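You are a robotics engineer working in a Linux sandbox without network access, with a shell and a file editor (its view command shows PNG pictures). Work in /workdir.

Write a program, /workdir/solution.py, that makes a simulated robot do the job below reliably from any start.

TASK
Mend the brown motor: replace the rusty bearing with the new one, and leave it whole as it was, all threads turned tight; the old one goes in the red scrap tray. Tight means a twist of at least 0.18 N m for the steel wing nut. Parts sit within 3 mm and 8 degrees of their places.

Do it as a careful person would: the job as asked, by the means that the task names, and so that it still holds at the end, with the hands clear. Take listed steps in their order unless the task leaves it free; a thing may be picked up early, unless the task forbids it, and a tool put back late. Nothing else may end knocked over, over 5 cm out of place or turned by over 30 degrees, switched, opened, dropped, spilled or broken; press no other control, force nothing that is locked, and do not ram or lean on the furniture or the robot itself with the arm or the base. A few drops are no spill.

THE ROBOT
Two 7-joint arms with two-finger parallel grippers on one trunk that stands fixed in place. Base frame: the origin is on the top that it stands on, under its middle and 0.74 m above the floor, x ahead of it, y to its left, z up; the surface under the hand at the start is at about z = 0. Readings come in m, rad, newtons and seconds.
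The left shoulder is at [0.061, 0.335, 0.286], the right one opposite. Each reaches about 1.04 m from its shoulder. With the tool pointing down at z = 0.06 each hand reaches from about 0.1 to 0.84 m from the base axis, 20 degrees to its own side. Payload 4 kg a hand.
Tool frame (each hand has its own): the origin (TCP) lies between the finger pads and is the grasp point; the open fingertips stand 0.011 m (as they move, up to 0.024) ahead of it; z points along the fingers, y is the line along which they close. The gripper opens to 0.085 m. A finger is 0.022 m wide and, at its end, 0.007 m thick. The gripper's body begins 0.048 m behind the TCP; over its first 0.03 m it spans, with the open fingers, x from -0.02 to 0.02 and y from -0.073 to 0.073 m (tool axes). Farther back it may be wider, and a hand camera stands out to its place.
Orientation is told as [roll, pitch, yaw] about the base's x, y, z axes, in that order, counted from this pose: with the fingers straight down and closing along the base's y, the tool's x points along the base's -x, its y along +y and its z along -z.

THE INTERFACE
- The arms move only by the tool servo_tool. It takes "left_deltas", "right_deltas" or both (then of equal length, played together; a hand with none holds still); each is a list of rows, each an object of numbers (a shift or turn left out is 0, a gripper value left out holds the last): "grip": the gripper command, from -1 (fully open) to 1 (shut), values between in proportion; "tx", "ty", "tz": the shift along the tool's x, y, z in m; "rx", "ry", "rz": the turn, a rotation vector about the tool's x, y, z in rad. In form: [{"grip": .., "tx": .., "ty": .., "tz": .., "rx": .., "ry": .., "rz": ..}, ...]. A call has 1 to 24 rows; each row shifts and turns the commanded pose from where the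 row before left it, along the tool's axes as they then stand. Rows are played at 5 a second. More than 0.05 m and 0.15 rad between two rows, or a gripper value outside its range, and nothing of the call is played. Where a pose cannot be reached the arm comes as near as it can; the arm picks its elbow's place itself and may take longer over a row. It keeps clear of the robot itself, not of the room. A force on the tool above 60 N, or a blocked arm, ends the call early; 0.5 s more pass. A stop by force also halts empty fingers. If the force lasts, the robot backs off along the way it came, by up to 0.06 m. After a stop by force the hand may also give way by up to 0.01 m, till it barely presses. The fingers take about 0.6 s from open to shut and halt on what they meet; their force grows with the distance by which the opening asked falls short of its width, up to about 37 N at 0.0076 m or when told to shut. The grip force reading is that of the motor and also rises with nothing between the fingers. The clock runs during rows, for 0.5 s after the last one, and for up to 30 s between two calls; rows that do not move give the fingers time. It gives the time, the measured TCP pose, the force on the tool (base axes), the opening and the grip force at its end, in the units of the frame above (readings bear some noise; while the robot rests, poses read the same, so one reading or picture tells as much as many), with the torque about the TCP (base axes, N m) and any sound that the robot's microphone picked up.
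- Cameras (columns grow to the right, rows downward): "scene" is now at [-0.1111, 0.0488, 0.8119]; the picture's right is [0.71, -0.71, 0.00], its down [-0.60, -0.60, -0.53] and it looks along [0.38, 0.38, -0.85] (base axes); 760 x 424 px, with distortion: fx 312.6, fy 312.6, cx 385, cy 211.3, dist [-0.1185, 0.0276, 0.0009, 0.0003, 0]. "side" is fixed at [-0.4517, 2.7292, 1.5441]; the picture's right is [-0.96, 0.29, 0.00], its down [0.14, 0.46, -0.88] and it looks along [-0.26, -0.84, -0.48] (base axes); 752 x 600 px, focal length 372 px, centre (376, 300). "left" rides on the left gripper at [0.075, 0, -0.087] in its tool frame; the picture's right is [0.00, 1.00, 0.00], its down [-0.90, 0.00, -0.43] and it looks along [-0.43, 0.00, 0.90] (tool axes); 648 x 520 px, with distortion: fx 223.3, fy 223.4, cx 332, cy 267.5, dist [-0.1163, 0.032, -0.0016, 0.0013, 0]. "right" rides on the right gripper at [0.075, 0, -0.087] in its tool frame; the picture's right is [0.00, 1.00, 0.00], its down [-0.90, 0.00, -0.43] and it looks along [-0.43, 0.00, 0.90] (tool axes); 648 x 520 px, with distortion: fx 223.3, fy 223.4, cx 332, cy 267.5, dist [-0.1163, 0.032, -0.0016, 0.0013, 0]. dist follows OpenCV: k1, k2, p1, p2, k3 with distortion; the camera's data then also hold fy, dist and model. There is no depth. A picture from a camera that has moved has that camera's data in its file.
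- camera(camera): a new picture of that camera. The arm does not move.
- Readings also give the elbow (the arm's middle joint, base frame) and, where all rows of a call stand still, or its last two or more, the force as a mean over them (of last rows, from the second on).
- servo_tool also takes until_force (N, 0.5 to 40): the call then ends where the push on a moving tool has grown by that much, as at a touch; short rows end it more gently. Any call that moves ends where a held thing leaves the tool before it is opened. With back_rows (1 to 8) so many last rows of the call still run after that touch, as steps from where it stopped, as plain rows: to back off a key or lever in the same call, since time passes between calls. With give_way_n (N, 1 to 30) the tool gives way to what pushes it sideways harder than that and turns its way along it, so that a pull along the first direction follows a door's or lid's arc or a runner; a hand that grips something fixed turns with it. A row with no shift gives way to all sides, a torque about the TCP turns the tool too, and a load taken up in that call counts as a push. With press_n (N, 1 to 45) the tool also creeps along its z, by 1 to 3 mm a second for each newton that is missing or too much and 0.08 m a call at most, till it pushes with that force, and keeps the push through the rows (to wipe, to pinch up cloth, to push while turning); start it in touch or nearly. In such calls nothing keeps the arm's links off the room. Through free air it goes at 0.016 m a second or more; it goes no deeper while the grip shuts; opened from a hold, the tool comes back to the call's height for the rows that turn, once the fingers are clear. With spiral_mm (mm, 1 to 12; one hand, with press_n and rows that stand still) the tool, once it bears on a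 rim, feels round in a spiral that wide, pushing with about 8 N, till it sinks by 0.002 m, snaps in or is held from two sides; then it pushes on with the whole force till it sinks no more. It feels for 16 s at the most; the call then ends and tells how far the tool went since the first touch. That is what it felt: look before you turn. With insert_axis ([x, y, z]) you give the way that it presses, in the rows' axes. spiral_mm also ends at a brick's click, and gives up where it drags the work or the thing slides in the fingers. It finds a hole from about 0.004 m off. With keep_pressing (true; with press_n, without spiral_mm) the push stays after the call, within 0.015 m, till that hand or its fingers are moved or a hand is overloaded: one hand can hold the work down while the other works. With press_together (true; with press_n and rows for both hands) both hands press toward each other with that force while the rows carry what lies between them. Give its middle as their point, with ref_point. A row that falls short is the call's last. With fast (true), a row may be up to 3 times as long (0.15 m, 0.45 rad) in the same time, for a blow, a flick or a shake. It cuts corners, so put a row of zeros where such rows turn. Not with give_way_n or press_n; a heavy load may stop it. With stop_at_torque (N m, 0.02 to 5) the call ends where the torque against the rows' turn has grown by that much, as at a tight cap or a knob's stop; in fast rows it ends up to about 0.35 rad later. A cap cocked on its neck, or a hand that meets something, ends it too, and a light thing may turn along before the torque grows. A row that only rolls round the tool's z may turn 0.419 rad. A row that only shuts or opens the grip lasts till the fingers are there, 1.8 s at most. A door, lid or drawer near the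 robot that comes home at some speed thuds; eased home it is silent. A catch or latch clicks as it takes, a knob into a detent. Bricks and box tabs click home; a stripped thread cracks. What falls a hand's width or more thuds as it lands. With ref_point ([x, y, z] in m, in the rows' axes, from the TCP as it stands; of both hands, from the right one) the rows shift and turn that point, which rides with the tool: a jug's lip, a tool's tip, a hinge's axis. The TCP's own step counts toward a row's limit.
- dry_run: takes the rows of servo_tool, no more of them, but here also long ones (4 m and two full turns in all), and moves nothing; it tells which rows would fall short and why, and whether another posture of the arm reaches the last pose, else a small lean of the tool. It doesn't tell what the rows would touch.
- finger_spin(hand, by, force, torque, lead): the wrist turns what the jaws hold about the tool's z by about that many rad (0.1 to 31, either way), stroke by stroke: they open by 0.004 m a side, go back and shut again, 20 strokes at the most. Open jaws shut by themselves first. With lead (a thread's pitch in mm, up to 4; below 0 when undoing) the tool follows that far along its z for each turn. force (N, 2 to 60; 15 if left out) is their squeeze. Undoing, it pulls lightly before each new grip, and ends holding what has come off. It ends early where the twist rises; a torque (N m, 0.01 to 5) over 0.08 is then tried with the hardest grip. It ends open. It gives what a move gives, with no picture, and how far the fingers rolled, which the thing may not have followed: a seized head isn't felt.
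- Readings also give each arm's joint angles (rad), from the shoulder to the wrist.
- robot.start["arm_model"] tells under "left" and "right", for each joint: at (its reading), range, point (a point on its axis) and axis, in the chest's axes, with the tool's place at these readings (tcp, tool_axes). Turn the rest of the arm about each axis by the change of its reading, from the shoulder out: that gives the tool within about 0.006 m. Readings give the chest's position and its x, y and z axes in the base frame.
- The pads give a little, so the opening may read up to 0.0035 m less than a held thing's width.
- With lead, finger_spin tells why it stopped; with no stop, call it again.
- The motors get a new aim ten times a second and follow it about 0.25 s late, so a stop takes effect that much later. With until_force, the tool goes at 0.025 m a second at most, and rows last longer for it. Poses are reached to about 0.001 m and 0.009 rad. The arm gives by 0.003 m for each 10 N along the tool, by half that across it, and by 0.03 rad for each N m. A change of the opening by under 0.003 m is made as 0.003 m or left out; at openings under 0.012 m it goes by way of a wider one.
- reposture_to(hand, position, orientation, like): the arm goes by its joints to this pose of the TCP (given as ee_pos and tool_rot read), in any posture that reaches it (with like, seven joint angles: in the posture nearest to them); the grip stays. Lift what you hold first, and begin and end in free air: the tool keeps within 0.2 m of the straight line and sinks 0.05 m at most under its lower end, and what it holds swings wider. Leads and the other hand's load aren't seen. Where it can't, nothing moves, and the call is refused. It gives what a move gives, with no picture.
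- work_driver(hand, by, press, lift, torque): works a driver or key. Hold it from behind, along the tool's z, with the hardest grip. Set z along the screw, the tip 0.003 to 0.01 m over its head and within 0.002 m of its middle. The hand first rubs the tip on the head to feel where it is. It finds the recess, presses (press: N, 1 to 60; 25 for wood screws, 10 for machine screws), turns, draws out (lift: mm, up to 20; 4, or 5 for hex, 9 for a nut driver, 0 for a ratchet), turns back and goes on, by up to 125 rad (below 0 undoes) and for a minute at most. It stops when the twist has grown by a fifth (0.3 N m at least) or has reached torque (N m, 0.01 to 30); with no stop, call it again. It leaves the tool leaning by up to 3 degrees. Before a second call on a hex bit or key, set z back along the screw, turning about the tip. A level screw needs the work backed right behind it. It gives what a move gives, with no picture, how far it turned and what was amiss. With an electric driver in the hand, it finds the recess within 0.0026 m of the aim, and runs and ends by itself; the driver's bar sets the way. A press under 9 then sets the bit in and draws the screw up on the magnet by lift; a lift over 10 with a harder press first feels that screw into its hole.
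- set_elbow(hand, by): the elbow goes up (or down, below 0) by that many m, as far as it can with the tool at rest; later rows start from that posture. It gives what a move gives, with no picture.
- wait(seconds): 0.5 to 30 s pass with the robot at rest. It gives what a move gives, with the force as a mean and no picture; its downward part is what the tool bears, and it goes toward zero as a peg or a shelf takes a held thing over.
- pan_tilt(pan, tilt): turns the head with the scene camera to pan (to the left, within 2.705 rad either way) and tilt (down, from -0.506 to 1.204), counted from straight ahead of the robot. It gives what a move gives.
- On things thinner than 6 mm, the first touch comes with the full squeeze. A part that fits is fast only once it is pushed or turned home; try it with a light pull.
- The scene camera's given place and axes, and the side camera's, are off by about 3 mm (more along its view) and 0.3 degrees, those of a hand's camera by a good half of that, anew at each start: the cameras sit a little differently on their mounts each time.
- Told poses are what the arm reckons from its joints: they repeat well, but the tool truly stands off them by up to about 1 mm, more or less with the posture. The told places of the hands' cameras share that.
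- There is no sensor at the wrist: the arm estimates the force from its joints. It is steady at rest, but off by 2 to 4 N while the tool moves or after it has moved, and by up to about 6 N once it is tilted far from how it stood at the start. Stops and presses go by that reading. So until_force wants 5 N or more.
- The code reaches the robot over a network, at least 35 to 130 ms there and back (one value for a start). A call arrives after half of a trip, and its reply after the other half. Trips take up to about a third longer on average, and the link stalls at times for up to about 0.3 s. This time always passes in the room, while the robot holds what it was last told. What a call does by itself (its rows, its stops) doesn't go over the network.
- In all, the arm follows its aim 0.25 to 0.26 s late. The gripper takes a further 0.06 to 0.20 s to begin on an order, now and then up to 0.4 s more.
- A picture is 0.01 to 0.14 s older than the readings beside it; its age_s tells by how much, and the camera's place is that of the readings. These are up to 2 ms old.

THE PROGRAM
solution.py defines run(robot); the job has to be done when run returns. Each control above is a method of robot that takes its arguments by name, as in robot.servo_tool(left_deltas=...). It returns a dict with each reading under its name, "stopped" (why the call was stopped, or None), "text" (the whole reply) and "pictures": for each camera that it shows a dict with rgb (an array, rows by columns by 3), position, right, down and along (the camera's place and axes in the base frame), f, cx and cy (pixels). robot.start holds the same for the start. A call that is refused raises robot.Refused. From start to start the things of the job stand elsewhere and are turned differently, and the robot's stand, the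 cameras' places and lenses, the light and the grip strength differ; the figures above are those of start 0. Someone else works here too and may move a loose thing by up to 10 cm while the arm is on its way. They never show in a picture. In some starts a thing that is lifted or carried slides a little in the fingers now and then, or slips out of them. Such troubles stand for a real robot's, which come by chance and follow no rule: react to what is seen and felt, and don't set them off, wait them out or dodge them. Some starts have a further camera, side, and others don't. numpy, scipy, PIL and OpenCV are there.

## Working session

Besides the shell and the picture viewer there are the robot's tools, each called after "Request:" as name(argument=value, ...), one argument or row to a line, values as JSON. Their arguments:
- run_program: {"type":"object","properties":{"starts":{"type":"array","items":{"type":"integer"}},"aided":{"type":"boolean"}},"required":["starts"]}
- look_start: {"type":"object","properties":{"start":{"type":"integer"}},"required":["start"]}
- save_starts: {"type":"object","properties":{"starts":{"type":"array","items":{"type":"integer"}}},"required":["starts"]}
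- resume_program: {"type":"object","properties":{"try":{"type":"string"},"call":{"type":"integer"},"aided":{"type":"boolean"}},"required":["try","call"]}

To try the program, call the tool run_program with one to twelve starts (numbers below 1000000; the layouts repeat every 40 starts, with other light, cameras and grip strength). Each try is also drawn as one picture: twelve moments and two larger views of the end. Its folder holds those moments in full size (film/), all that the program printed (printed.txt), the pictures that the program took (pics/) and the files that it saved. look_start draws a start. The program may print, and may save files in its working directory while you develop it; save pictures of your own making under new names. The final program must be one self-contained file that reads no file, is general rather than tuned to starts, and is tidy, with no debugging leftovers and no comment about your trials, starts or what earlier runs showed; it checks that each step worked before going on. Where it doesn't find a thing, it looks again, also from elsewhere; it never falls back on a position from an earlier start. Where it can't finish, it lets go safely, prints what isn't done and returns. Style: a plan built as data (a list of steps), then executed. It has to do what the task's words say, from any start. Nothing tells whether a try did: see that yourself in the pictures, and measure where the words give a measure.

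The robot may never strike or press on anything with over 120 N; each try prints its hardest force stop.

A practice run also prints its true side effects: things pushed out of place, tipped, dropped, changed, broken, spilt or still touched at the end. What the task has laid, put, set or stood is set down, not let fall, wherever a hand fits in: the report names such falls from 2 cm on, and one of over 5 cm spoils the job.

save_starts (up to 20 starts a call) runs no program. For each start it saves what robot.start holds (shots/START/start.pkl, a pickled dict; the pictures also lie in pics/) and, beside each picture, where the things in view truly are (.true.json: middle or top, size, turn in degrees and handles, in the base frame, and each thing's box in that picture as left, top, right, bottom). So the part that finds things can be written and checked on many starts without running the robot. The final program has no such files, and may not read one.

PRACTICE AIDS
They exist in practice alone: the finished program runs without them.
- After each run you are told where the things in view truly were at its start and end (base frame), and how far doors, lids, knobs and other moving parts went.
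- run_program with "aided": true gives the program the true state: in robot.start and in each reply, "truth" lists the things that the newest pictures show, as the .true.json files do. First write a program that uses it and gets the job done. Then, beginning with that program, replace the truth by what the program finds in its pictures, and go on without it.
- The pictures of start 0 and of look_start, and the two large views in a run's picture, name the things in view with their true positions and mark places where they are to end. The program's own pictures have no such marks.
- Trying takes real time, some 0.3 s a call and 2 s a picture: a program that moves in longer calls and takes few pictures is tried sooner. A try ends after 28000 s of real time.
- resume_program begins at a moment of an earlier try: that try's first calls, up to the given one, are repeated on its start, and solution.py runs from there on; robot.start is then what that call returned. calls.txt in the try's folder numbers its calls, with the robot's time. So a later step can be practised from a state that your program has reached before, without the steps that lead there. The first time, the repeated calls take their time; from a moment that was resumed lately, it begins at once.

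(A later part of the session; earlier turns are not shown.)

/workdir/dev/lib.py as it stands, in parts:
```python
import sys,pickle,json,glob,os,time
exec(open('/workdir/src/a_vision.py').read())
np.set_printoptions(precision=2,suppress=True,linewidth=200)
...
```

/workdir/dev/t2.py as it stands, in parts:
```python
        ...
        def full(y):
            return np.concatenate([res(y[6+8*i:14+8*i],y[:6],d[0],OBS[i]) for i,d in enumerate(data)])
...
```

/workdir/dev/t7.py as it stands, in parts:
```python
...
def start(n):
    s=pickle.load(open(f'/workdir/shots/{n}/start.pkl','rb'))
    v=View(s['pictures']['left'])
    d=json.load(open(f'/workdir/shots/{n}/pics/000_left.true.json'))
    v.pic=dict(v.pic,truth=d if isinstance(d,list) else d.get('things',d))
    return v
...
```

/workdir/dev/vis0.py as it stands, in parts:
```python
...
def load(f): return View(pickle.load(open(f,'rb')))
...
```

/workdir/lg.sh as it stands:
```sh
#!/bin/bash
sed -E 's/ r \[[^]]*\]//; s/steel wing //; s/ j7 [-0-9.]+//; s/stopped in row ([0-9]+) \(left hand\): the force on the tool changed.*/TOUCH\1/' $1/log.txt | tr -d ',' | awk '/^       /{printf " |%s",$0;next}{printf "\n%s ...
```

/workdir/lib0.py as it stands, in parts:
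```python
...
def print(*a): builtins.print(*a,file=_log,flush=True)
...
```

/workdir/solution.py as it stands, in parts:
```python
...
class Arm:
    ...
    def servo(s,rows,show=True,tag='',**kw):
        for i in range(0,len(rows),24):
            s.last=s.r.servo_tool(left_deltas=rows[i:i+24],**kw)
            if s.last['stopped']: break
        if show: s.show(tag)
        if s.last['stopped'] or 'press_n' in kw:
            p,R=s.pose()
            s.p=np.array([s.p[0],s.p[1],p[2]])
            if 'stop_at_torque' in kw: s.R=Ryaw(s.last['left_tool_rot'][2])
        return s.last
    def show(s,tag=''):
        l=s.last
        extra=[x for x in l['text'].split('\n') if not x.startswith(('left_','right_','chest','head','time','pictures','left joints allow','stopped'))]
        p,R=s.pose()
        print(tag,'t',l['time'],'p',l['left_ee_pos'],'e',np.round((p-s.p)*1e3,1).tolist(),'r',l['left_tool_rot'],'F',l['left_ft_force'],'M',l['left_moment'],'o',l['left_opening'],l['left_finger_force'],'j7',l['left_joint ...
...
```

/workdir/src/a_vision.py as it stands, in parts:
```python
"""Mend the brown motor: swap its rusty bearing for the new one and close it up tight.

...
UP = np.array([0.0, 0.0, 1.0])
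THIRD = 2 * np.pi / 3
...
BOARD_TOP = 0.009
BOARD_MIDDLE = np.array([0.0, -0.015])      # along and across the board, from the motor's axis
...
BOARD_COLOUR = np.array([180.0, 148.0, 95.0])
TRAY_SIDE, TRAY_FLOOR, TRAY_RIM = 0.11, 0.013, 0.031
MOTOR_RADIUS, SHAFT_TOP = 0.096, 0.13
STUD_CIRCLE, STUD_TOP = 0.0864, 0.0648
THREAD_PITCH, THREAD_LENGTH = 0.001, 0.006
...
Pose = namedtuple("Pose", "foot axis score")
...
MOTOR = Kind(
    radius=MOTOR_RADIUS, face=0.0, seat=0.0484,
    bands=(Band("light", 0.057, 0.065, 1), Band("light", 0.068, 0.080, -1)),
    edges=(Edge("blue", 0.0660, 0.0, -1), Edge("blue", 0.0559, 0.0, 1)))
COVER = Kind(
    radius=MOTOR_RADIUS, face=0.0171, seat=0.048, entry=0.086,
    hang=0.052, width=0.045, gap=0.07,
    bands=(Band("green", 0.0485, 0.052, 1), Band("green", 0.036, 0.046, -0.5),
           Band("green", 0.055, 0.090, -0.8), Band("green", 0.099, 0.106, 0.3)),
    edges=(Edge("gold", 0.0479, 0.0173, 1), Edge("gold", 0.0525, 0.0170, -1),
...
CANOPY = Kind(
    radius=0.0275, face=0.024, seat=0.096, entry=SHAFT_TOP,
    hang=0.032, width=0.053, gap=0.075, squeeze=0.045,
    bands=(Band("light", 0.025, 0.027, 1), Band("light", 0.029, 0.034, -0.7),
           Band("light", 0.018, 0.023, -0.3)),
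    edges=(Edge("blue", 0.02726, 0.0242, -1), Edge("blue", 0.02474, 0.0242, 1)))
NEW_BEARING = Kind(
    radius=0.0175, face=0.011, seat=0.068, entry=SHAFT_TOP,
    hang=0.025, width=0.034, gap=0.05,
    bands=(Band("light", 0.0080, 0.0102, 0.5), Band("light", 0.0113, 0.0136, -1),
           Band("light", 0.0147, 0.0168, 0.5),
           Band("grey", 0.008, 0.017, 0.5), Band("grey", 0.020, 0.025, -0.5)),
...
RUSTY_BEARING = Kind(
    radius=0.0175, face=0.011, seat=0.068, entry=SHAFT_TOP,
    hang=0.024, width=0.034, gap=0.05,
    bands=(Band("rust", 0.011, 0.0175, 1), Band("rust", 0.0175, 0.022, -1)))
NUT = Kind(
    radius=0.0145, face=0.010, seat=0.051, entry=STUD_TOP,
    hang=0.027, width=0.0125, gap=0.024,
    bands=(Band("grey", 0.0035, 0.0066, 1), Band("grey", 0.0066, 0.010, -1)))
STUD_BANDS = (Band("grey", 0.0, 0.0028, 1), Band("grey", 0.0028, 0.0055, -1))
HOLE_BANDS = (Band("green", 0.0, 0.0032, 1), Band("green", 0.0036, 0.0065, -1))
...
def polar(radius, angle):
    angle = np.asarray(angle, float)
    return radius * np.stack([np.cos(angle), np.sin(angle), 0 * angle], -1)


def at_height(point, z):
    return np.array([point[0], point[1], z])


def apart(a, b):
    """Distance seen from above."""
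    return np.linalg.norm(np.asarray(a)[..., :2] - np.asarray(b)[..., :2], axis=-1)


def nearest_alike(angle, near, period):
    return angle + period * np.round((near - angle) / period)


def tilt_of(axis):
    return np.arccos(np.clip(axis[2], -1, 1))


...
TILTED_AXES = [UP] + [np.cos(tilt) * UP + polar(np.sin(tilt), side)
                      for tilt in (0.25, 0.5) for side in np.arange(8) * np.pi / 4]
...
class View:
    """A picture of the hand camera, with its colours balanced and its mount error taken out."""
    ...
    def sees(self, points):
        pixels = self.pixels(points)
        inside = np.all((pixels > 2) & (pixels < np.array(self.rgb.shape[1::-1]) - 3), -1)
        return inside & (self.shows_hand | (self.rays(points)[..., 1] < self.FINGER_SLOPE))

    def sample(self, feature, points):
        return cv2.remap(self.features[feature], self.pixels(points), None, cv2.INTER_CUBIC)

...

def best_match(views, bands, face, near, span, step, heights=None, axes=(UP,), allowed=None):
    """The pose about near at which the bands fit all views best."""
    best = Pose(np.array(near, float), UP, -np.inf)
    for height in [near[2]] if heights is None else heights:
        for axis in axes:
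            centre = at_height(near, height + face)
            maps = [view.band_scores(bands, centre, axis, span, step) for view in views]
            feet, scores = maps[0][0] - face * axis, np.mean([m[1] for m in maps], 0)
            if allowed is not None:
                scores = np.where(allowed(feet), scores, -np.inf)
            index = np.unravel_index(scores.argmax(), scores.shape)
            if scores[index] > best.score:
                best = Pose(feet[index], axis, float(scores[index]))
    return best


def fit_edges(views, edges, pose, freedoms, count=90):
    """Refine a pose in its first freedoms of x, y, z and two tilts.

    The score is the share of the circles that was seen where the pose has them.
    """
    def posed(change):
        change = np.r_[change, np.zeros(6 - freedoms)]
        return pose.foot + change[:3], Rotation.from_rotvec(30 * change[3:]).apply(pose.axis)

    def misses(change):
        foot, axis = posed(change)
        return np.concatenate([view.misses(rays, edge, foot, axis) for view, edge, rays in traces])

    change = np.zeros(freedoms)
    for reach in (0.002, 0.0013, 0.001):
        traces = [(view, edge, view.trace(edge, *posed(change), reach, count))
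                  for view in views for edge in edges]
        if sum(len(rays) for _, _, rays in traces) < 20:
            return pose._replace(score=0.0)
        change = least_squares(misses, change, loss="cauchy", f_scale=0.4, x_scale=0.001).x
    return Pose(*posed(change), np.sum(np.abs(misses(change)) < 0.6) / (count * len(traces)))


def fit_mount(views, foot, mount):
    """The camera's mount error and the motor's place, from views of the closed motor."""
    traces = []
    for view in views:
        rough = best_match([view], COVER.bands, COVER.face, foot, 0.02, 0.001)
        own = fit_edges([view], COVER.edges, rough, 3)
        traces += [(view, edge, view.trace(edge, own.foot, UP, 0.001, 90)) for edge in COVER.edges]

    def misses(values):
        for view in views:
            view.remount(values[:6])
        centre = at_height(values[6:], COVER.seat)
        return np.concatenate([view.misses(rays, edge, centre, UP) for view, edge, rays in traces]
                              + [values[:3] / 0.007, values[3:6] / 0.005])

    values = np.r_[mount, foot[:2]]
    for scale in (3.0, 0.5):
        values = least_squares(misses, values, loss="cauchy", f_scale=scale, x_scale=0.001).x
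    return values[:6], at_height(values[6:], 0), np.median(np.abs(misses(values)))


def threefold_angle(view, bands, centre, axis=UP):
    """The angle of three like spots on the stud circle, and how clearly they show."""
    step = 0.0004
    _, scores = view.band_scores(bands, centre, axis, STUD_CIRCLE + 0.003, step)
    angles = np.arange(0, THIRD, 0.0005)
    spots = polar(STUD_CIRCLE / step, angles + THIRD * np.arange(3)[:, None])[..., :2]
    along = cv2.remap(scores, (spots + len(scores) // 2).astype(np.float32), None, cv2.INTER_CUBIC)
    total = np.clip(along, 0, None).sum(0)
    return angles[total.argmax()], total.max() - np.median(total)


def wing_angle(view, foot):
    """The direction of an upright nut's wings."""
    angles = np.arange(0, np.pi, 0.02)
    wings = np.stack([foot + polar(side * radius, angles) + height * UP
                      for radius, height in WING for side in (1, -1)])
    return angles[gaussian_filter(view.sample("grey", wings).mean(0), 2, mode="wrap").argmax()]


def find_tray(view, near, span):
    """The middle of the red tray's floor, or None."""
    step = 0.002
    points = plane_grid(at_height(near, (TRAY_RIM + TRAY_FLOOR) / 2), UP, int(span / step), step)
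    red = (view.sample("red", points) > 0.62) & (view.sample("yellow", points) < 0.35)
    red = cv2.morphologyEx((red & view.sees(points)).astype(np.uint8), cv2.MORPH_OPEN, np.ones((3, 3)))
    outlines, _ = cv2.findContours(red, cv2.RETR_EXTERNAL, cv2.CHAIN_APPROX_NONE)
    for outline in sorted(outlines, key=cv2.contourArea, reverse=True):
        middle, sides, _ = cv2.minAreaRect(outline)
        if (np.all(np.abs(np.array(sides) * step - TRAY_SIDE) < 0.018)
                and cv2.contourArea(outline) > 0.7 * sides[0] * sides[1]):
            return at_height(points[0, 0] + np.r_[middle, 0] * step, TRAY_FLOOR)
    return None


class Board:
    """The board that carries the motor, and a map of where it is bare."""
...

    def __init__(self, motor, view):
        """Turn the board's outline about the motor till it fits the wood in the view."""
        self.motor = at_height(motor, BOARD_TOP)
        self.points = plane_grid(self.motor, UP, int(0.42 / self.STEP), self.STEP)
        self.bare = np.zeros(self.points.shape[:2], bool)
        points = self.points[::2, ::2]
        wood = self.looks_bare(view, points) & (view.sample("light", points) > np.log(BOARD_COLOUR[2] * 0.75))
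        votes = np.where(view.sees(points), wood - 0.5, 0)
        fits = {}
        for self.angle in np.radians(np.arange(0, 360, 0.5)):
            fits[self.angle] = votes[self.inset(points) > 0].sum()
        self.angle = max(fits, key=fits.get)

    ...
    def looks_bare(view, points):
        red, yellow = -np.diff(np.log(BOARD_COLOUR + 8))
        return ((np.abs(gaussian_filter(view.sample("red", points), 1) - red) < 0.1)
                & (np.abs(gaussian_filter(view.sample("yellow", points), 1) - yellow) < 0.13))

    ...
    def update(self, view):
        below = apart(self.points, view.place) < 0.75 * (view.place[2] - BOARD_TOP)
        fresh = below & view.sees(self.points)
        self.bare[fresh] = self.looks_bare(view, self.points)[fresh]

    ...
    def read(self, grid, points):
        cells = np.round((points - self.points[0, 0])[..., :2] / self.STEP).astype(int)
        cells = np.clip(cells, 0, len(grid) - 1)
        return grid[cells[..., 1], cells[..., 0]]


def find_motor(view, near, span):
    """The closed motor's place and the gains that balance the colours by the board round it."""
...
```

View /workdir/v/a.png

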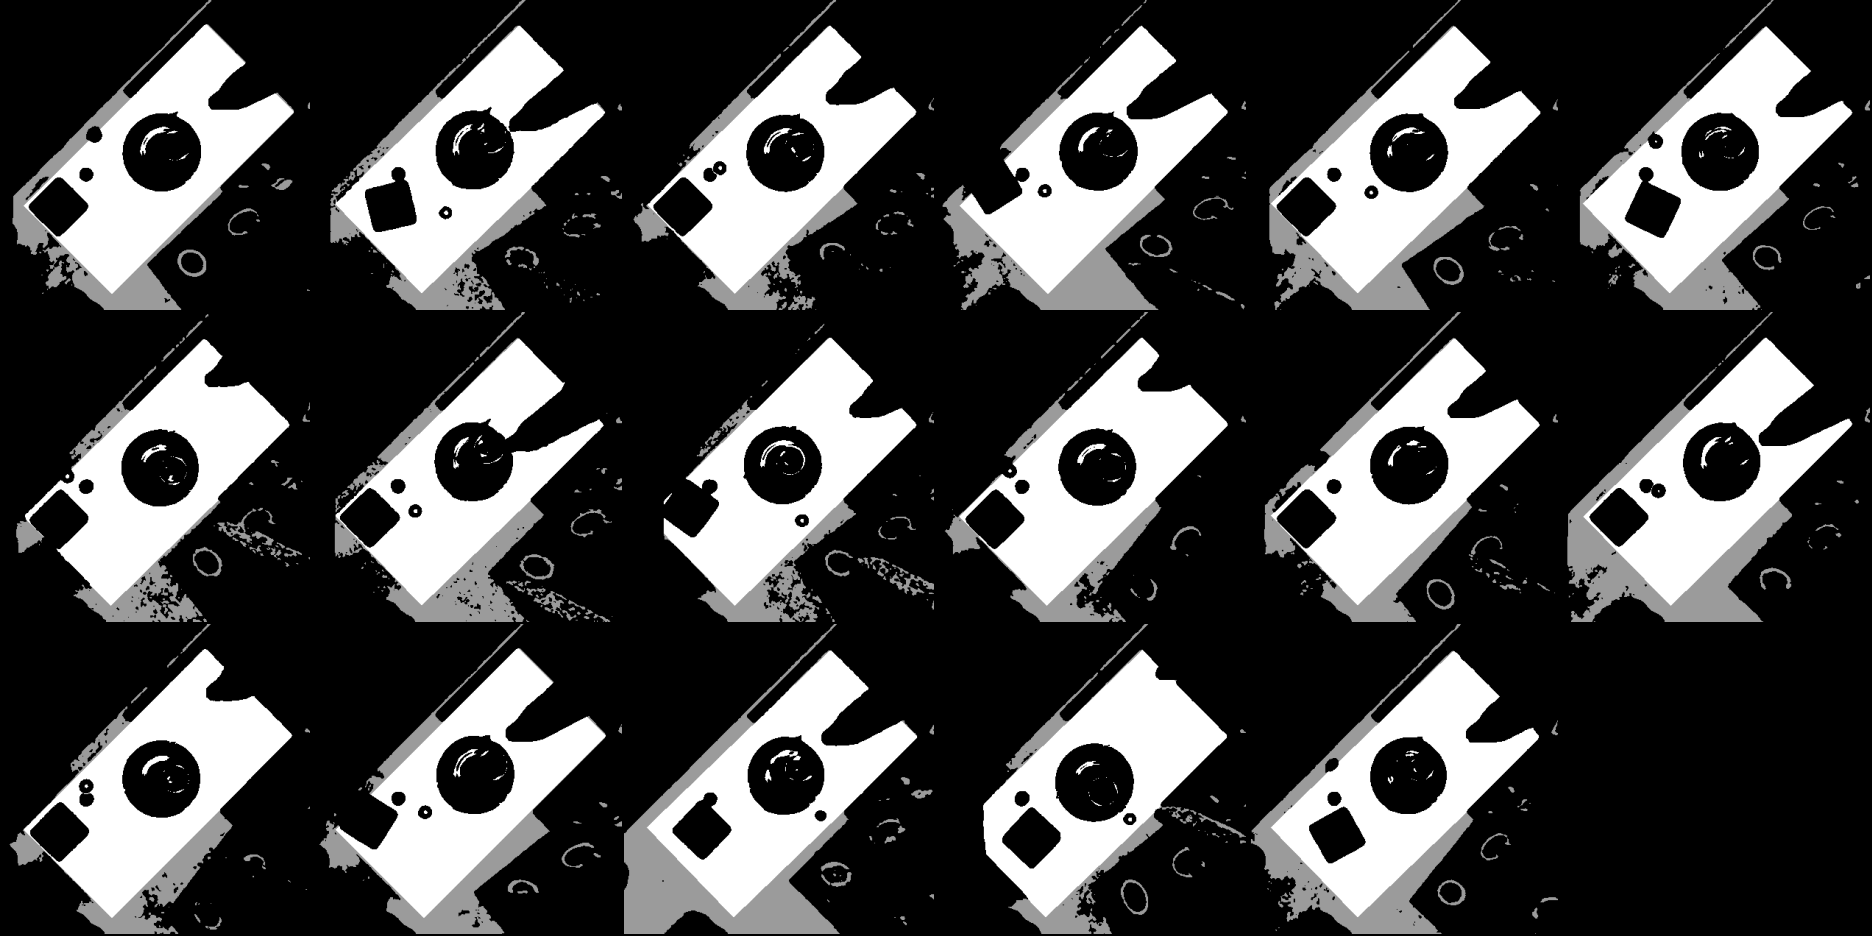

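```bash
cd /workdir; sed -n 1,53p runs/009_start1/log.txt > /tmp/l.txt; mkdir -p /tmp/x; cp /tmp/l.txt /tmp/x/log.txt; ./lg.sh /tmp/x | cut -c1-250; python3 -c "
import pickle
s=pickle.load(open('/workdir/shots/0/start.pkl','rb')); print(list(s.keys()))"; tail -30 runs/009_start1/printed.txt | cut -c1-300
```

```text
start t 367.8 p [0.4239 0.3993 0.1195] e [-0.1 0.3 -0.5] F [1.0 -1.3 2.2] M [0.33 0.27 -0.06] o 0.0504 0.0 ['taken']
atB t 371.7 p [0.4236 0.3993 0.0337] e [-0.4 0.3 -0.3] F [0.0 -0.2 1.7] M [0.11 -0.17 -0.29] o 0.0504 0.1 
grip t 373.3 p [0.4235 0.3994 0.0337] e [-0.5 0.4 -0.3] F [-0.1 0.0 1.8] M [0.11 -0.15 -0.29] o 0.0344 31.5 | new bearing [0.484 0.557 0.161] -92.0 0 [0.155 0.166] | ceiling fan motor [0.485 0.555 0.071] -135.0 0 [0.012 0.13]
bearing off 0.0 t 380.1 p [0.4848 0.5551 0.1394] e [0.0 0.1 -0.6] F [0.9 -1.7 1.9] M [0.23 -0.21 -0.12] o 0.0344 31.4 | new bearing [0.485 0.555 0.121] -93.0 0 [0.115 0.126]
bearing off 0.0015 t 384.0 p [0.4855 0.5558 0.1519] e [-0.4 -0.3 11.9] F [1.1 -2.7 0.9] M [0.49 0.06 -0.13] o 0.0332 29.5 TOUCH7 | new bearing [0.485 0.556 0.133] -98.0 7 [0.125 0.142]
spiral t 401.4 p [0.4852 0.5556 0.1415] e [-0.7 -0.5 -10.4] F [0.6 -8.5 8.3] M [0.2 0.01 -0.01] o 0.0332 29.6 ['the left tool went since the first touch: [-0.0004 0.0002 -0.0067]'] | new bearing [0.485 0.555 0.124] -98.0 2 [0.117 0.13]
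bearing off 0.003 t 405.1 p [0.485 0.562 0.1536] e [-1.9 4.9 13.6] F [-0.1 0.2 1.9] M [0.17 0.14 -0.12] o 0.0332 29.6 TOUCH6 | new bearing [0.484 0.562 0.136] -98.0 2 [0.129 0.142]
spiral t 425.2 p [0.4851 0.5551 0.0914] e [-1.8 -2.0 -62.2] F [-0.2 -0.4 1.5] M [0.08 -0.05 -0.03] o 0.0332 29.8 stopped in row 6 (left hand): it sank and bears again or is held from two sides; the commanded pose is now the measured one ['the left to
bearing off -0.003 t 429.3 p [0.4813 0.5521 0.1534] e [-1.4 -0.8 13.4] F [0.5 -0.9 2.0] M [0.14 -0.21 -0.08] o 0.0332 28.9 TOUCH7 | new bearing [0.481 0.552 0.136] -97.0 1 [0.13 0.141]
spiral t 439.1 p [0.4854 0.5553 0.0911] e [2.7 2.4 -62.3] F [-1.1 -0.2 2.1] M [0.07 -0.21 -0.12] o 0.0332 29.4 stopped in row 6 (left hand): it sank and bears again or is held from two sides; the commanded pose is now the measured one ['the left tool
bearing off 0.0 t 443.6 p [0.4849 0.555 0.1398] e [0.1 0.0 -0.2] F [2.7 0.9 3.1] M [0.39 -0.17 0.04] o 0.0332 29.4 | new bearing [0.485 0.555 0.122] -97.0 0 [0.117 0.128]
down t 447.9 p [0.4849 0.5553 0.0996] e [0.1 0.3 -0.4] F [0.1 0.1 1.7] M [0.18 -0.18 -0.15] o 0.0332 29.4 
seat t 450.1 p [0.4852 0.5551 0.0912] e [0.4 0.1 6.2] F [-1.4 -2.4 14.1] M [0.28 0.46 -0.35] o 0.0332 29.6 | new bearing [0.485 0.555 0.074] -97.0 0 [0.068 0.079] | new bearing [0.485 0.555 0.074] -97.0 0 [0.068 0.079] | ceiling fan motor [0.485 0.55
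at cover t 458.5 p [0.6075 0.7298 0.0644] e [-4.5 3.8 3.4] F [0.4 -0.9 0.5] M [0.26 -0.05 -0.36] o 0.0704 0.1 
grip t 460.1 p [0.6078 0.7302 0.0652] e [-4.2 4.2 4.2] F [0.8 -2.3 2.7] M [0.34 0.07 0.01] o 0.0448 31.7 | motor top cover [0.483 0.554 0.162] -135.0 0 [0.137 0.186]
cover off 0.002 t 469.1 p [0.4861 0.5558 0.119] e [-0.1 -0.6 -1.0] F [-0.5 -1.7 -0.6] M [0.39 -0.17 -0.2] o 0.0448 31.5 | motor top cover [0.485 0.556 0.087] -135.0 0 [0.063 0.111]
cover off 0.004 t 474.6 p [0.4863 0.5569 0.14] e [-1.3 -0.9 20.0] F [0.1 -0.7 -1.7] M [0.24 -0.24 -0.02] o 0.0448 31.8 TOUCH14 | motor top cover [0.485 0.556 0.108] -135.0 3 [0.079 0.137]
spiral t 479.4 p [0.4852 0.5556 0.1037] e [-2.4 -2.2 -36.3] F [0.8 -1.7 -1.1] M [0.48 -0.19 -0.22] o 0.0448 31.6 stopped in row 6 (left hand): it sank and bears again or is held from two sides; the commanded pose is now the measured one ['the left to
cover off 0.0 t 485.7 p [0.4847 0.5546 0.1198] e [-0.1 -0.4 -0.2] F [0.3 -1.3 -1.4] M [0.37 -0.13 -0.18] o 0.0448 31.7 | motor top cover [0.484 0.555 0.088] -135.0 0 [0.064 0.112]
cover in t 490.5 p [0.4851 0.5545 0.1235] e [0.3 -0.5 -1.5] F [0.4 -0.1 -0.7] M [0.22 -0.09 -0.04] o 0.0448 31.7 
cover yaw 3 t 493.1 p [0.4852 0.5551 0.1209] e [0.4 0.1 26.9] F [0.7 -1.2 -1.3] M [0.41 0.09 -0.02] o 0.0448 31.2 TOUCH4 | motor top cover [0.485 0.555 0.089] -132.0 0 [0.065 0.113] | ceiling fan motor [0.485 0.555 0.071] -135.0 0 [0.012 0.13]
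cover yaw 2 t 496.9 p [0.4852 0.5556 0.1191] e [0.4 0.6 25.1] F [-1.1 -0.3 -3.5] M [0.39 -0.32 -0.03] o 0.0448 31.4 TOUCH5 | motor top cover [0.485 0.556 0.088] -134.0 1 [0.063 0.113] | ceiling fan motor [0.485 0.555 0.071] -135.0 0 [0.012 0.13]
cover yaw 1 t 502.1 p [0.4851 0.5559 0.1036] e [0.3 0.9 9.6] F [-0.1 -0.5 -0.8] M [0.19 -0.12 -0.05] o 0.0448 31.7 TOUCH12 | motor top cover [0.485 0.556 0.072] -135.0 0 [0.048 0.096] | ceiling fan motor [0.485 0.555 0.071] -135.0 0 [0.012 0.13]
cover yaw -1 t 505.7 p [0.4846 0.555 0.1203] e [-0.2 0.0 26.3] F [-0.2 -1.2 -1.6] M [0.35 -0.15 -0.23] o 0.0448 31.6 TOUCH4 | motor top cover [0.484 0.555 0.089] -137.0 0 [0.065 0.113] | ceiling fan motor [0.485 0.555 0.071] -135.0 0 [0.012 0.13]
cover yaw -2 t 509.4 p [0.4851 0.555 0.1206] e [0.3 0.0 26.6] F [0.6 0.2 -2.1] M [0.05 -0.11 -0.07] o 0.0448 31.6 TOUCH4 | motor top cover [0.484 0.555 0.089] -138.0 0 [0.065 0.113] | ceiling fan motor [0.485 0.555 0.071] -135.0 0 [0.012 0.13]
['stopped', 'text', 'time', 'left_ee_pos', 'left_tool_rot', 'left_ft_force', 'left_moment', 'left_opening', 'left_finger_force', 'left_joint angles', 'left_elbow', 'right_ee_pos', 'right_tool_rot', 'right_ft_force', 'right_moment', 'right_opening', 'right_finger_force', 'right_joint angles', 'right_elbow', 'chest position', 'chest axes', 'head pan, tilt', 'pictures', 'arm_model']
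```

```bash
cd /workdir; python3 - <<'E'
s=open('src/a_vision.py').read()
s=s.replace('''    def __init__(self, motor, view):
        """Turn the board's outline about the motor till it fits the wood in the view."""''','''    def __init__(self, motor, views):
        """Turn the board's outline about the motor till it fits the wood in the views."""''')
s=s.replace('''        wood = self.looks_bare(view, points) & (view.sample("light", points) > np.log(BOARD_COLOUR[2] * 0.75))
        votes = np.where(view.sees(points), wood - 0.5, 0)
''','''        votes = 0
        for view in views:
            light = view.sample("light", points) > np.log(0.85 * BOARD_COLOUR[2])
            votes += view.sees(points) * ((light & self.looks_bare(view, points)) - 0.5)
''')
open('src/a_vision.py','w').write(s)
E
cat > src/b_hand.py <<'E'
# ------------------------------------------------------------------ the arm


class Setback(Exception):
    """A step did not go as it should. It may be begun anew."""


class Hand:
    """The left hand, fingers down, and its camera."""

    FULL_OPENING = 0.085
    FINGER_TIP = 0.024                      # ahead of the TCP, at the most
    CAMERA_OUT = 0.075                      # along the tool's x
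    ROW_SHIFT, ROW_TURN, ROW_ROLL = 0.045, 0.14, 0.41
    WRIST_REACH = (0.262, 0.712)            # from the shoulder
    DOWN = np.diag([-1.0, 1.0, -1.0])

    def __init__(self, robot):
        self.robot, self.reading = robot, robot.start
        model = robot.start["arm_model"]["left"]
        self.shoulder = np.add(robot.start["chest position"], model["point"][1])
        self.length = np.linalg.norm(np.subtract(model["point"][5], model["tcp"]))
        self.easy_yaw = self.reading["left_tool_rot"][2] + self.wrist
        self.mount, self.gains = np.zeros(6), np.ones(3)

    @property
    def place(self):
        return np.array(self.reading["left_ee_pos"])

    @property
    def axes(self):
        return Rotation.from_euler("xyz", self.reading["left_tool_rot"]).as_matrix() @ self.DOWN

    @property
    def wrist(self):
        return self.reading["left_joint angles"][6]

    @property
    def yaw(self):
        return nearest_alike(self.reading["left_tool_rot"][2], self.easy_yaw - self.wrist, 2 * np.pi)

    @property
    def opening(self):
        return self.reading["left_opening"]

    @property
    def twist(self):
        """The torque against a clockwise turn."""
        return self.reading["left_moment"][2]

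    def lean_for(self, place):
        """The least lean away from the shoulder, or toward it, with which the arm gets there."""
        outward = at_height(place - self.shoulder, 0) / apart(place, self.shoulder)
        leans = np.array(sorted(np.arange(-100, 101) * 0.005, key=abs))
        wrists = place + self.length * (np.outer(np.cos(leans), UP) + np.outer(np.sin(leans), outward))
        reach = np.linalg.norm(wrists - self.shoulder, axis=1)
        reached = (reach > self.WRIST_REACH[0]) & (reach < self.WRIST_REACH[1])
        return leans[reached.argmax()] * np.cross(UP, outward)

    def axes_for(self, place, yaw):
        turn = Rotation.from_rotvec(self.lean_for(place)) * Rotation.from_rotvec(yaw * UP)
        return turn.as_matrix() @ self.DOWN

    def rows_through(self, poses, step=ROW_SHIFT):
        """Rows from the measured pose through the given places and axes."""
        place, axes, rows = self.place, self.axes, []
        for goal, goal_axes in poses:
            turn = Rotation.from_matrix(axes.T @ goal_axes).as_rotvec()
            count = 1 + int(max(np.linalg.norm(goal - place) / step, np.linalg.norm(turn) / self.ROW_TURN))
            for _ in range(count):
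                values = np.r_[axes.T @ (goal - place), turn] / count
                rows.append(dict(zip(("tx", "ty", "tz", "rx", "ry", "rz"), values.tolist())))
                axes = axes @ Rotation.from_rotvec(turn / count).as_matrix()
            place = goal
        return rows

    def roll_rows(self, turn, step=ROW_ROLL):
        """Rows that add this turn to the yaw."""
        count = 1 + int(abs(turn) / step)
        return [{"rz": float(-turn / count)}] * count

    def grip_row(self, opening):
        return {"grip": 1 - 2 * opening / self.FULL_OPENING}

    def play(self, rows, **options):
        """Play rows; tell whether they were stopped on the way."""
        for first in range(0, len(rows), 24):
            self.reading = self.robot.servo_tool(left_deltas=rows[first:first + 24], **options)
            if self.reading["stopped"]:
                return True
        return False

    def go(self, rows):
        """Play rows that nothing should stop."""
        if self.play(rows):
            raise Setback(self.reading["stopped"])

    def settle(self, place, axes):
        """Take out what is left of the way to a pose."""
        for _ in range(3):
            turn = Rotation.from_matrix(self.axes.T @ axes).magnitude()
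            if np.linalg.norm(place - self.place) < 0.0003 and turn < 0.004:
                return
            self.go(self.rows_through([(place, axes)]) + [{}])
        if np.linalg.norm(place - self.place) > 0.003:
            raise Setback("the arm does not get to its place")

    def turn_to(self, yaw):
        self.go(self.roll_rows(yaw - self.yaw) + [{}])

    def rise_to(self, z, step=ROW_SHIFT):
        if z > self.place[2] + 0.001:
            self.go(self.rows_through([(at_height(self.place, z), self.axes)], step))

    def feel_down(self, z, step, force=6):
        """Go straight down to z, or till something bears; tell whether it does."""
        rows = self.rows_through([(at_height(self.place, z), self.axes)], step)
        return self.play(rows + [{}], until_force=force)

    def feel_round(self):
        """Let a held part that bears on the shaft's end find its way onto it."""
        self.play([{}] * 6, press_n=8, spiral_mm=4)

    def grip(self, opening):
        self.go([self.grip_row(opening)])

    def wait(self, seconds):
        self.reading = self.robot.wait(seconds=seconds)

    def view(self):
        self.reading = self.robot.camera(camera="left")
        return View(self.reading["pictures"]["left"], self.mount, self.gains)

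E
cat > src/c_job.py <<'E'
# ------------------------------------------------------------------ the job

LOOK_HEIGHT, SURVEY_HEIGHT = 0.175, 0.27
LEVEL = 0.07                # a part that leans less than this can go onto the shaft
TIGHT_TWIST = 0.40          # about twice what is asked for, as the reading is rough


@dataclass
class Part:
    name: str
    kind: Kind
    foot: np.ndarray = None     # where it was last seen or felt


class Job:
    def __init__(self, robot):
        self.hand = Hand(robot)
        self.parts = {name: Part(name, kind) for name, kind in PARTS.items()}
        self.home = self.hand.easy_yaw      # the yaw with the wrist in the middle of its range
        self.motor = self.board = self.tray = self.stud_angle = None
        self.load = None                    # the part in the hand
        self.load_pose = None               # its foot and axis in the tool frame

    # ---- moving

    @property
    def hang(self):
        """How far the lowest point of hand and load lies under the TCP."""
        return self.load_pose.foot[2] if self.load else Hand.FINGER_TIP

    def on_motor(self, foot):
        return apart(foot, self.motor) < MOTOR_RADIUS and foot[2] > BOARD_TOP + 0.025

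    def clear_heights(self, path):
        """The TCP heights at which hand and load pass over everything along a path."""
        if self.motor is None:
            return path[:, 2]
        blocks = [(self.motor, MOTOR_RADIUS + 0.006, 0.075), (self.motor, 0.008, SHAFT_TOP)]
        blocks += [(part.foot, part.kind.radius, part.foot[2] + max(part.kind.hang, 0.024))
                   for part in self.parts.values() if part is not self.load and part.foot is not None]
        width = max(0.06, self.load.kind.radius if self.load else 0) + 0.01
        tops = np.full(len(path), TRAY_RIM)
        for centre, radius, top in blocks:
            near = apart(path, centre) < radius + width
            near = np.convolve(near, np.ones(3))[1:-1] > 0
            tops[near] = np.maximum(tops[near], top)
        return np.maximum(path[:, 2], tops + self.hang + 0.012)

    def travel(self, goal, yaw, lean_for=None):
        """Rise clear, turn, pass over what is in the way, and come down to the goal."""
        hand = self.hand
        spacing = 0.02 if self.load else 0.035
        path = np.linspace(hand.place, goal, 2 + int(apart(hand.place, goal) / spacing))
        path[:, 2] = self.clear_heights(path)
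        hand.rise_to(path[0, 2], 0.012 if self.load else Hand.ROW_SHIFT)
        self.check_load()
        if abs(yaw - hand.yaw) > 0.4:
            hand.turn_to(yaw)
        axes = hand.axes_for(goal if lean_for is None else lean_for, yaw)
        poses = [(point, hand.axes_for(point, yaw)) for point in path[1:]] + [(goal, axes)]
        hand.go(hand.rows_through(poses, 0.025 if self.load else Hand.ROW_SHIFT) + [{}, {}])
        self.check_load()
        return axes

    def check_load(self):
        if self.load:
            self.load.foot = self.hand.place + self.hand.axes @ self.load_pose.foot
            if self.hand.opening < self.load.kind.width - 0.005:
                part, self.load = self.load, None
                self.hand.wait(1.5)
                raise Setback(f"the {part.name} slipped out")

    def open_up(self):
        """Let go of the load where it stands, and rise clear of it."""
        self.check_load()
        part, self.load = self.load, None
        self.hand.grip(part.kind.gap)
        self.hand.rise_to(self.hand.place[2] + 0.03, 0.015)

    # ---- looking

    def look_down(self, point, height=LOOK_HEIGHT):
        """A view from straight above the point."""
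        self.travel(at_height(point, height) + polar(Hand.CAMERA_OUT, self.home), self.home)
        view = self.hand.view()
        if self.board:
            self.board.update(view)
        return view

    def survey_points(self):
        return [self.board.point(along, BOARD_MIDDLE[1]) for along in (-0.16, 0.16)]

    def stud(self, index):
        return self.motor + polar(STUD_CIRCLE, self.stud_angle + index * THIRD)

    def measure_motor(self, view):
        """The motor stands loose and may have been nudged: find its axis again."""
        cover = self.parts["cover"]
        kind = COVER if cover is not self.load and self.seated(cover) else MOTOR
        rough = best_match([view], kind.bands, kind.face, at_height(self.motor, kind.seat), 0.02, 0.001)
        pose = fit_edges([view], kind.edges, rough, 2)
        if pose.score < 0.3:
            raise Setback("the motor is not to be seen where it was")
        self.motor = at_height(pose.foot, 0)

    def measure_studs(self, view, bands, height):
        angle, clearness = threefold_angle(view, bands, at_height(self.motor, height))
        if clearness < 0.1:
            raise Setback("the studs are not to be seen")
        self.stud_angle = nearest_alike(angle, self.stud_angle or angle, THIRD)

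    def seated(self, part):
        return (apart(part.foot, self.motor) < 0.004) and abs(part.foot[2] - part.kind.seat) < 0.003

    def may_lie(self, part, feet):
        """Where a part can be: on or beside the board, or on the motor."""
        off_axis = apart(feet, self.motor)
        raised = feet[..., 2] > BOARD_TOP + 0.02
        possible = np.where(raised, off_axis < MOTOR_RADIUS, off_axis > 0.09)
        if part.kind is NUT:
            possible &= off_axis > 0.025
            for other in self.parts.values():
                if other.kind is NUT and other is not part:
                    possible &= apart(feet, other.foot) > 0.016
        return possible & (self.board.inset(feet) > -0.04)

    def sight(self, part, view, span):
        """The likeliest place of a part in a view from above."""
        kind = part.kind
        heights = sorted({BOARD_TOP, MOTOR.seat, STUD_TOP, kind.seat})
        return best_match([view], kind.bands, kind.face, view.place, span, 0.001, heights,
                          allowed=lambda feet: self.may_lie(part, feet))

    def examine(self, part, guess, view):
        """The pose of a part from two sides, or None if it is not there."""
        kind = part.kind
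        if apart(view.place, guess) > 0.03:
            view = self.look_down(guess)
        views = [view, self.look_down(guess + polar(-0.07, self.home))]
        pose = best_match(views, kind.bands, kind.face, guess, 0.025, 0.001,
                          np.arange(0.001, max(kind.seat, STUD_TOP) + 0.01, 0.004))
        middle = pose.foot
        for axes in (TILTED_AXES if kind is NEW_BEARING else [UP], None):
            pose = best_match(views, kind.bands, kind.face, middle, 0.004, 0.0004,
                              middle[2] + np.arange(-0.003, 0.0031, 0.001 if axes is None else 0.003),
                              axes or [pose.axis])
            middle = pose.foot + kind.face * (pose.axis - UP)
        if pose.score < kind.clear_score:
            return None
        if kind.edges:
            pose = fit_edges(views, kind.edges, pose, 5)
            return pose if pose.score > 0.45 else None
        return pose

    def locate(self, part):
        """Find a part: first where it was last, then all over the board."""
        outlooks = [(part.foot, LOOK_HEIGHT, 0.12)] if part.foot is not None else []
        outlooks += [(point, SURVEY_HEIGHT, 0.22) for point in self.survey_points()]
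        outlooks += [(self.board.point(along, across), LOOK_HEIGHT, 0.15)
                     for along in (-0.15, 0.0, 0.2) for across in (0.12, -0.12)]
        for point, height, span in outlooks:
            view = self.look_down(point, height)
            guess = self.sight(part, view, span)
            pose = guess.score > 0.6 * part.kind.clear_score and self.examine(part, guess.foot, view)
            if pose:
                part.foot = pose.foot
                return pose
        raise Setback(f"the {part.name} is not to be found")

    def locate_tray(self):
        outlooks = [(self.tray, 0.2)] if self.tray is not None else []
        for point, height in outlooks + [(point, SURVEY_HEIGHT) for point in self.survey_points()]:
            view = self.look_down(point, height)
            self.tray = find_tray(view, view.place, 0.3)
            if self.tray is not None:
                return view
        raise Setback("the red tray is not to be found")

    def inspect_load(self):
        """See how the load sits in the fingers; tell whether it is level with the tool."""
        hand, kind = self.hand, self.load.kind
        view = hand.view()
        view.shows_hand = True
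        foot, axis = hand.place + hand.axes @ self.load_pose.foot, hand.axes @ self.load_pose.axis
        rough = best_match([view], kind.bands, kind.face, foot, 0.012, 0.0006,
                           foot[2] + np.arange(-0.012, 0.0061, 0.002), [axis])
        pose = fit_edges([view], kind.edges, rough, 5)
        if pose.score < 0.3:
            return view, False
        self.load_pose = Pose(hand.axes.T @ (pose.foot - hand.place), hand.axes.T @ pose.axis, pose.score)
        return view, tilt_of(-self.load_pose.axis) < LEVEL

    # ---- taking and laying down

    def discs(self, but):
        """Centres and radii of the motor and of the parts other than this one."""
        return [(self.motor, MOTOR_RADIUS + 0.005)] + [
            (part.foot, part.kind.radius) for part in self.parts.values()
            if part is not but and part.foot is not None]

    def free_spot(self, part, reserved=()):
        """A bare place on the board for a part, near where it is and easy to reach."""
        board, kind = self.board, part.kind
        points = board.points
        room = board.room(self.discs(part) + list(reserved))
        margin = 0.004 if kind is COVER else max(0.03, kind.gap / 2 + 0.02 - kind.radius)
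        spare = room - kind.radius - margin
        inset = board.inset(points) - (0.7 * kind.radius if kind is COVER else kind.radius + 0.03)
        reach = apart(points, self.hand.shoulder)
        merit = (np.minimum(spare, 0.02) + 0.5 * np.minimum(inset, 0.03) - 0.1 * apart(points, part.foot)
                 + 5 * np.minimum(spare, 0) + 3 * np.minimum(inset, 0)
                 - 3 * np.maximum(0.31 - reach, 0) - 1.5 * np.maximum(reach - 0.67, 0))
        index = np.unravel_index(merit.argmax(), merit.shape)
        if room[index] < kind.radius or inset[index] < -0.02:
            raise Setback(f"there is no room for the {part.name}")
        return points[index]

    def grip_yaw(self, part, pose):
        """The yaw that keeps the fingers off the neighbours and across a leaning part's slope."""
        if part.kind is COVER or self.seated(part):
            return self.home
        yaws = self.home + np.arange(-1.9, 1.91, 0.05)
        room = self.board.room(self.discs(part), but=(pose.foot, part.kind.radius + 0.004))
        fingers = np.stack([pose.foot + polar(side * (part.kind.gap / 2 + out), yaws + np.pi / 2)
                            + polar(along, yaws)
                            for side in (1, -1) for out in (0, 0.012, 0.025) for along in (-0.011, 0, 0.011)])
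        clearance = np.minimum(self.board.read(room, fingers).min(0), 0.012)
        slope = np.abs(polar(1, yaws + np.pi / 2) @ pose.axis) * (tilt_of(pose.axis) > LEVEL)
        overhang = np.maximum(-self.board.inset(pose.foot - polar(Hand.CAMERA_OUT, yaws)), 0)
        return yaws[np.argmax(clearance - 0.1 * slope - 0.03 * overhang - 0.001 * np.abs(yaws - self.home))]

    def close_on(self, part, pose, yaw):
        """Come down round a part and take hold of it."""
        hand, kind = self.hand, part.kind
        place = pose.foot + kind.face / 2 * (pose.axis - UP) + kind.hang * UP
        floor = BOARD_TOP if self.board.inset(place) > -0.017 else 0.0
        place[2] = max(place[2], floor + Hand.FINGER_TIP)
        hand.grip(kind.gap)
        above = place + 0.025 * UP
        axes = self.travel(above, yaw, lean_for=place)
        hand.settle(above, axes)
        if hand.feel_down(place[2], 0.005, force=8):
            if hand.place[2] > place[2] + 0.003:
                raise Setback(f"the fingers met something beside the {part.name}")
            hand.rise_to(hand.place[2] + 0.003)
        else:
            hand.settle(place, axes)
        hand.grip(kind.squeeze)
        if abs(hand.opening - kind.width) > 0.004:
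            hand.grip(kind.gap)
            raise Setback(f"the fingers missed the {part.name}")
        self.note_load(part, pose)

    def note_load(self, part, pose):
        to_tool = self.hand.axes.T
        self.load = part
        self.load_pose = Pose(to_tool @ (pose.foot - self.hand.place) * [1, 0, 1], to_tool @ pose.axis, 0)

    def take(self, part):
        pose = self.locate(part)
        self.close_on(part, pose, self.grip_yaw(part, pose))

    def lay_down(self, spot, yaw):
        """Lower the load onto a spot till it bears, and let go."""
        hand, kind = self.hand, self.load.kind
        place = spot + self.hang * UP
        droop = kind.radius * np.sin(tilt_of(hand.axes_for(place, yaw) @ self.load_pose.axis))
        self.travel(place + (droop + 0.018) * UP, yaw, lean_for=place)
        touched = hand.feel_down(place[2] - 0.012, 0.003)
        self.check_load()
        if not touched or hand.place[2] > place[2] + droop + 0.014:
            raise Setback(f"the {self.load.name} does not come to rest on its spot")
        part = self.load
        self.open_up()
        part.foot = np.array(spot)

    def park(self):
        """Lay the load on the board, leaving room for the cover if that is still to come."""
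        cover = self.parts["cover"]
        coming = cover is not self.load and self.on_motor(cover.foot)
        reserved = [(self.free_spot(cover), COVER.radius)] if coming else []
        self.lay_down(self.free_spot(self.load, reserved), self.home)

    # ---- the steps

    def survey(self):
        """Find the motor, calibrate the camera on it, and map the board."""
        hand = self.hand
        start = hand.place
        for shift in [np.zeros(3)] + list(polar(0.15, self.home + np.pi + np.array([0, 1.3, -1.3]))):
            self.travel(at_height(start + shift, max(start[2], 0.3)), self.home)
            view = hand.view()
            self.motor, gains = find_motor(view, view.place, 0.35)
            if self.motor is not None:
                break
        else:
            raise Setback("the motor is not to be found")
        hand.gains = hand.gains * gains
        views = [self.look_down(self.motor, 0.3)]
        self.home = hand.yaw + hand.wrist
        for turn in (-2.35, -0.8, 0.8, 2.35):
            self.travel(at_height(self.motor, LOOK_HEIGHT), self.home + turn)
            views.append(hand.view())
        views.append(self.look_down(self.motor))
        mount, self.motor, miss = fit_mount(views, at_height(self.motor, COVER.seat), hand.mount)
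        if miss > 0.6:
            raise Setback("the views of the motor do not agree")
        hand.mount = mount
        self.board = Board(self.motor, views)
        self.measure_studs(views[-1], NUT.bands, NUT.seat + NUT.face)
        for part in self.parts.values():
            if part.kind is not NEW_BEARING:
                part.foot = at_height(self.motor, part.kind.seat)
        for index, name in enumerate(NUT_NAMES):
            self.parts[name].foot = at_height(self.stud(index), NUT.seat)
        self.map_board()

    def map_board(self):
        for point in self.survey_points():
            self.look_down(point, SURVEY_HEIGHT)

    def take_off(self, name):
        part = self.parts[name]
        self.take(part)
        self.park()
        if self.on_motor(self.locate(part).foot):
            raise Setback(f"the {name} is still on the motor")

    def scrap(self, name):
        part = self.parts[name]
        self.locate_tray()
        self.take(part)
        outward = at_height(self.tray - self.hand.shoulder, 0)
        yaw = nearest_alike(np.arctan2(outward[1], outward[0]), self.home, np.pi)
        self.travel(at_height(self.tray, 0.16) + 0.03 * polar(1, yaw), yaw)
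        tray = find_tray(self.hand.view(), self.tray, 0.2)
        if tray is None:
            self.locate_tray()
        self.tray = self.tray if tray is None else tray
        self.lay_down(self.tray + 0.008 * outward / np.linalg.norm(outward), yaw)
        view = self.locate_tray()
        seen = best_match([view], part.kind.bands, part.kind.face, self.tray, 0.04, 0.001)
        if seen.score < part.kind.clear_score:
            raise Setback(f"the {name} is not to be seen in the tray")
        part.foot = seen.foot

    def take_level(self, part):
        """Take a part; if it leans in the fingers, lay it flat and take it again."""
        for _ in range(3):
            self.take(part)
            self.travel(self.hand.place + 0.04 * UP, self.hand.yaw)
            if self.inspect_load()[1]:
                return
            self.park()
        raise Setback(f"the {part.name} does not sit level in the fingers")

    def hold_over_shaft(self, yaw):
        """Bring the load's bore over the shaft and the cover's holes over the studs."""
        hand, kind = self.hand, self.load.kind
        high = at_height(self.motor, SHAFT_TOP + 0.012 + self.hang)
        self.travel(high, yaw)
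        view, level = self.inspect_load()
        if not level:
            raise Setback(f"the {self.load.name} has shifted in the fingers")
        if kind is COVER:
            foot, axis = hand.place + hand.axes @ self.load_pose.foot, hand.axes @ self.load_pose.axis
            holes, clearness = threefold_angle(view, HOLE_BANDS, foot + 0.0015 * axis, axis)
            if clearness < 0.05:
                raise Setback("the cover's holes are not to be seen")
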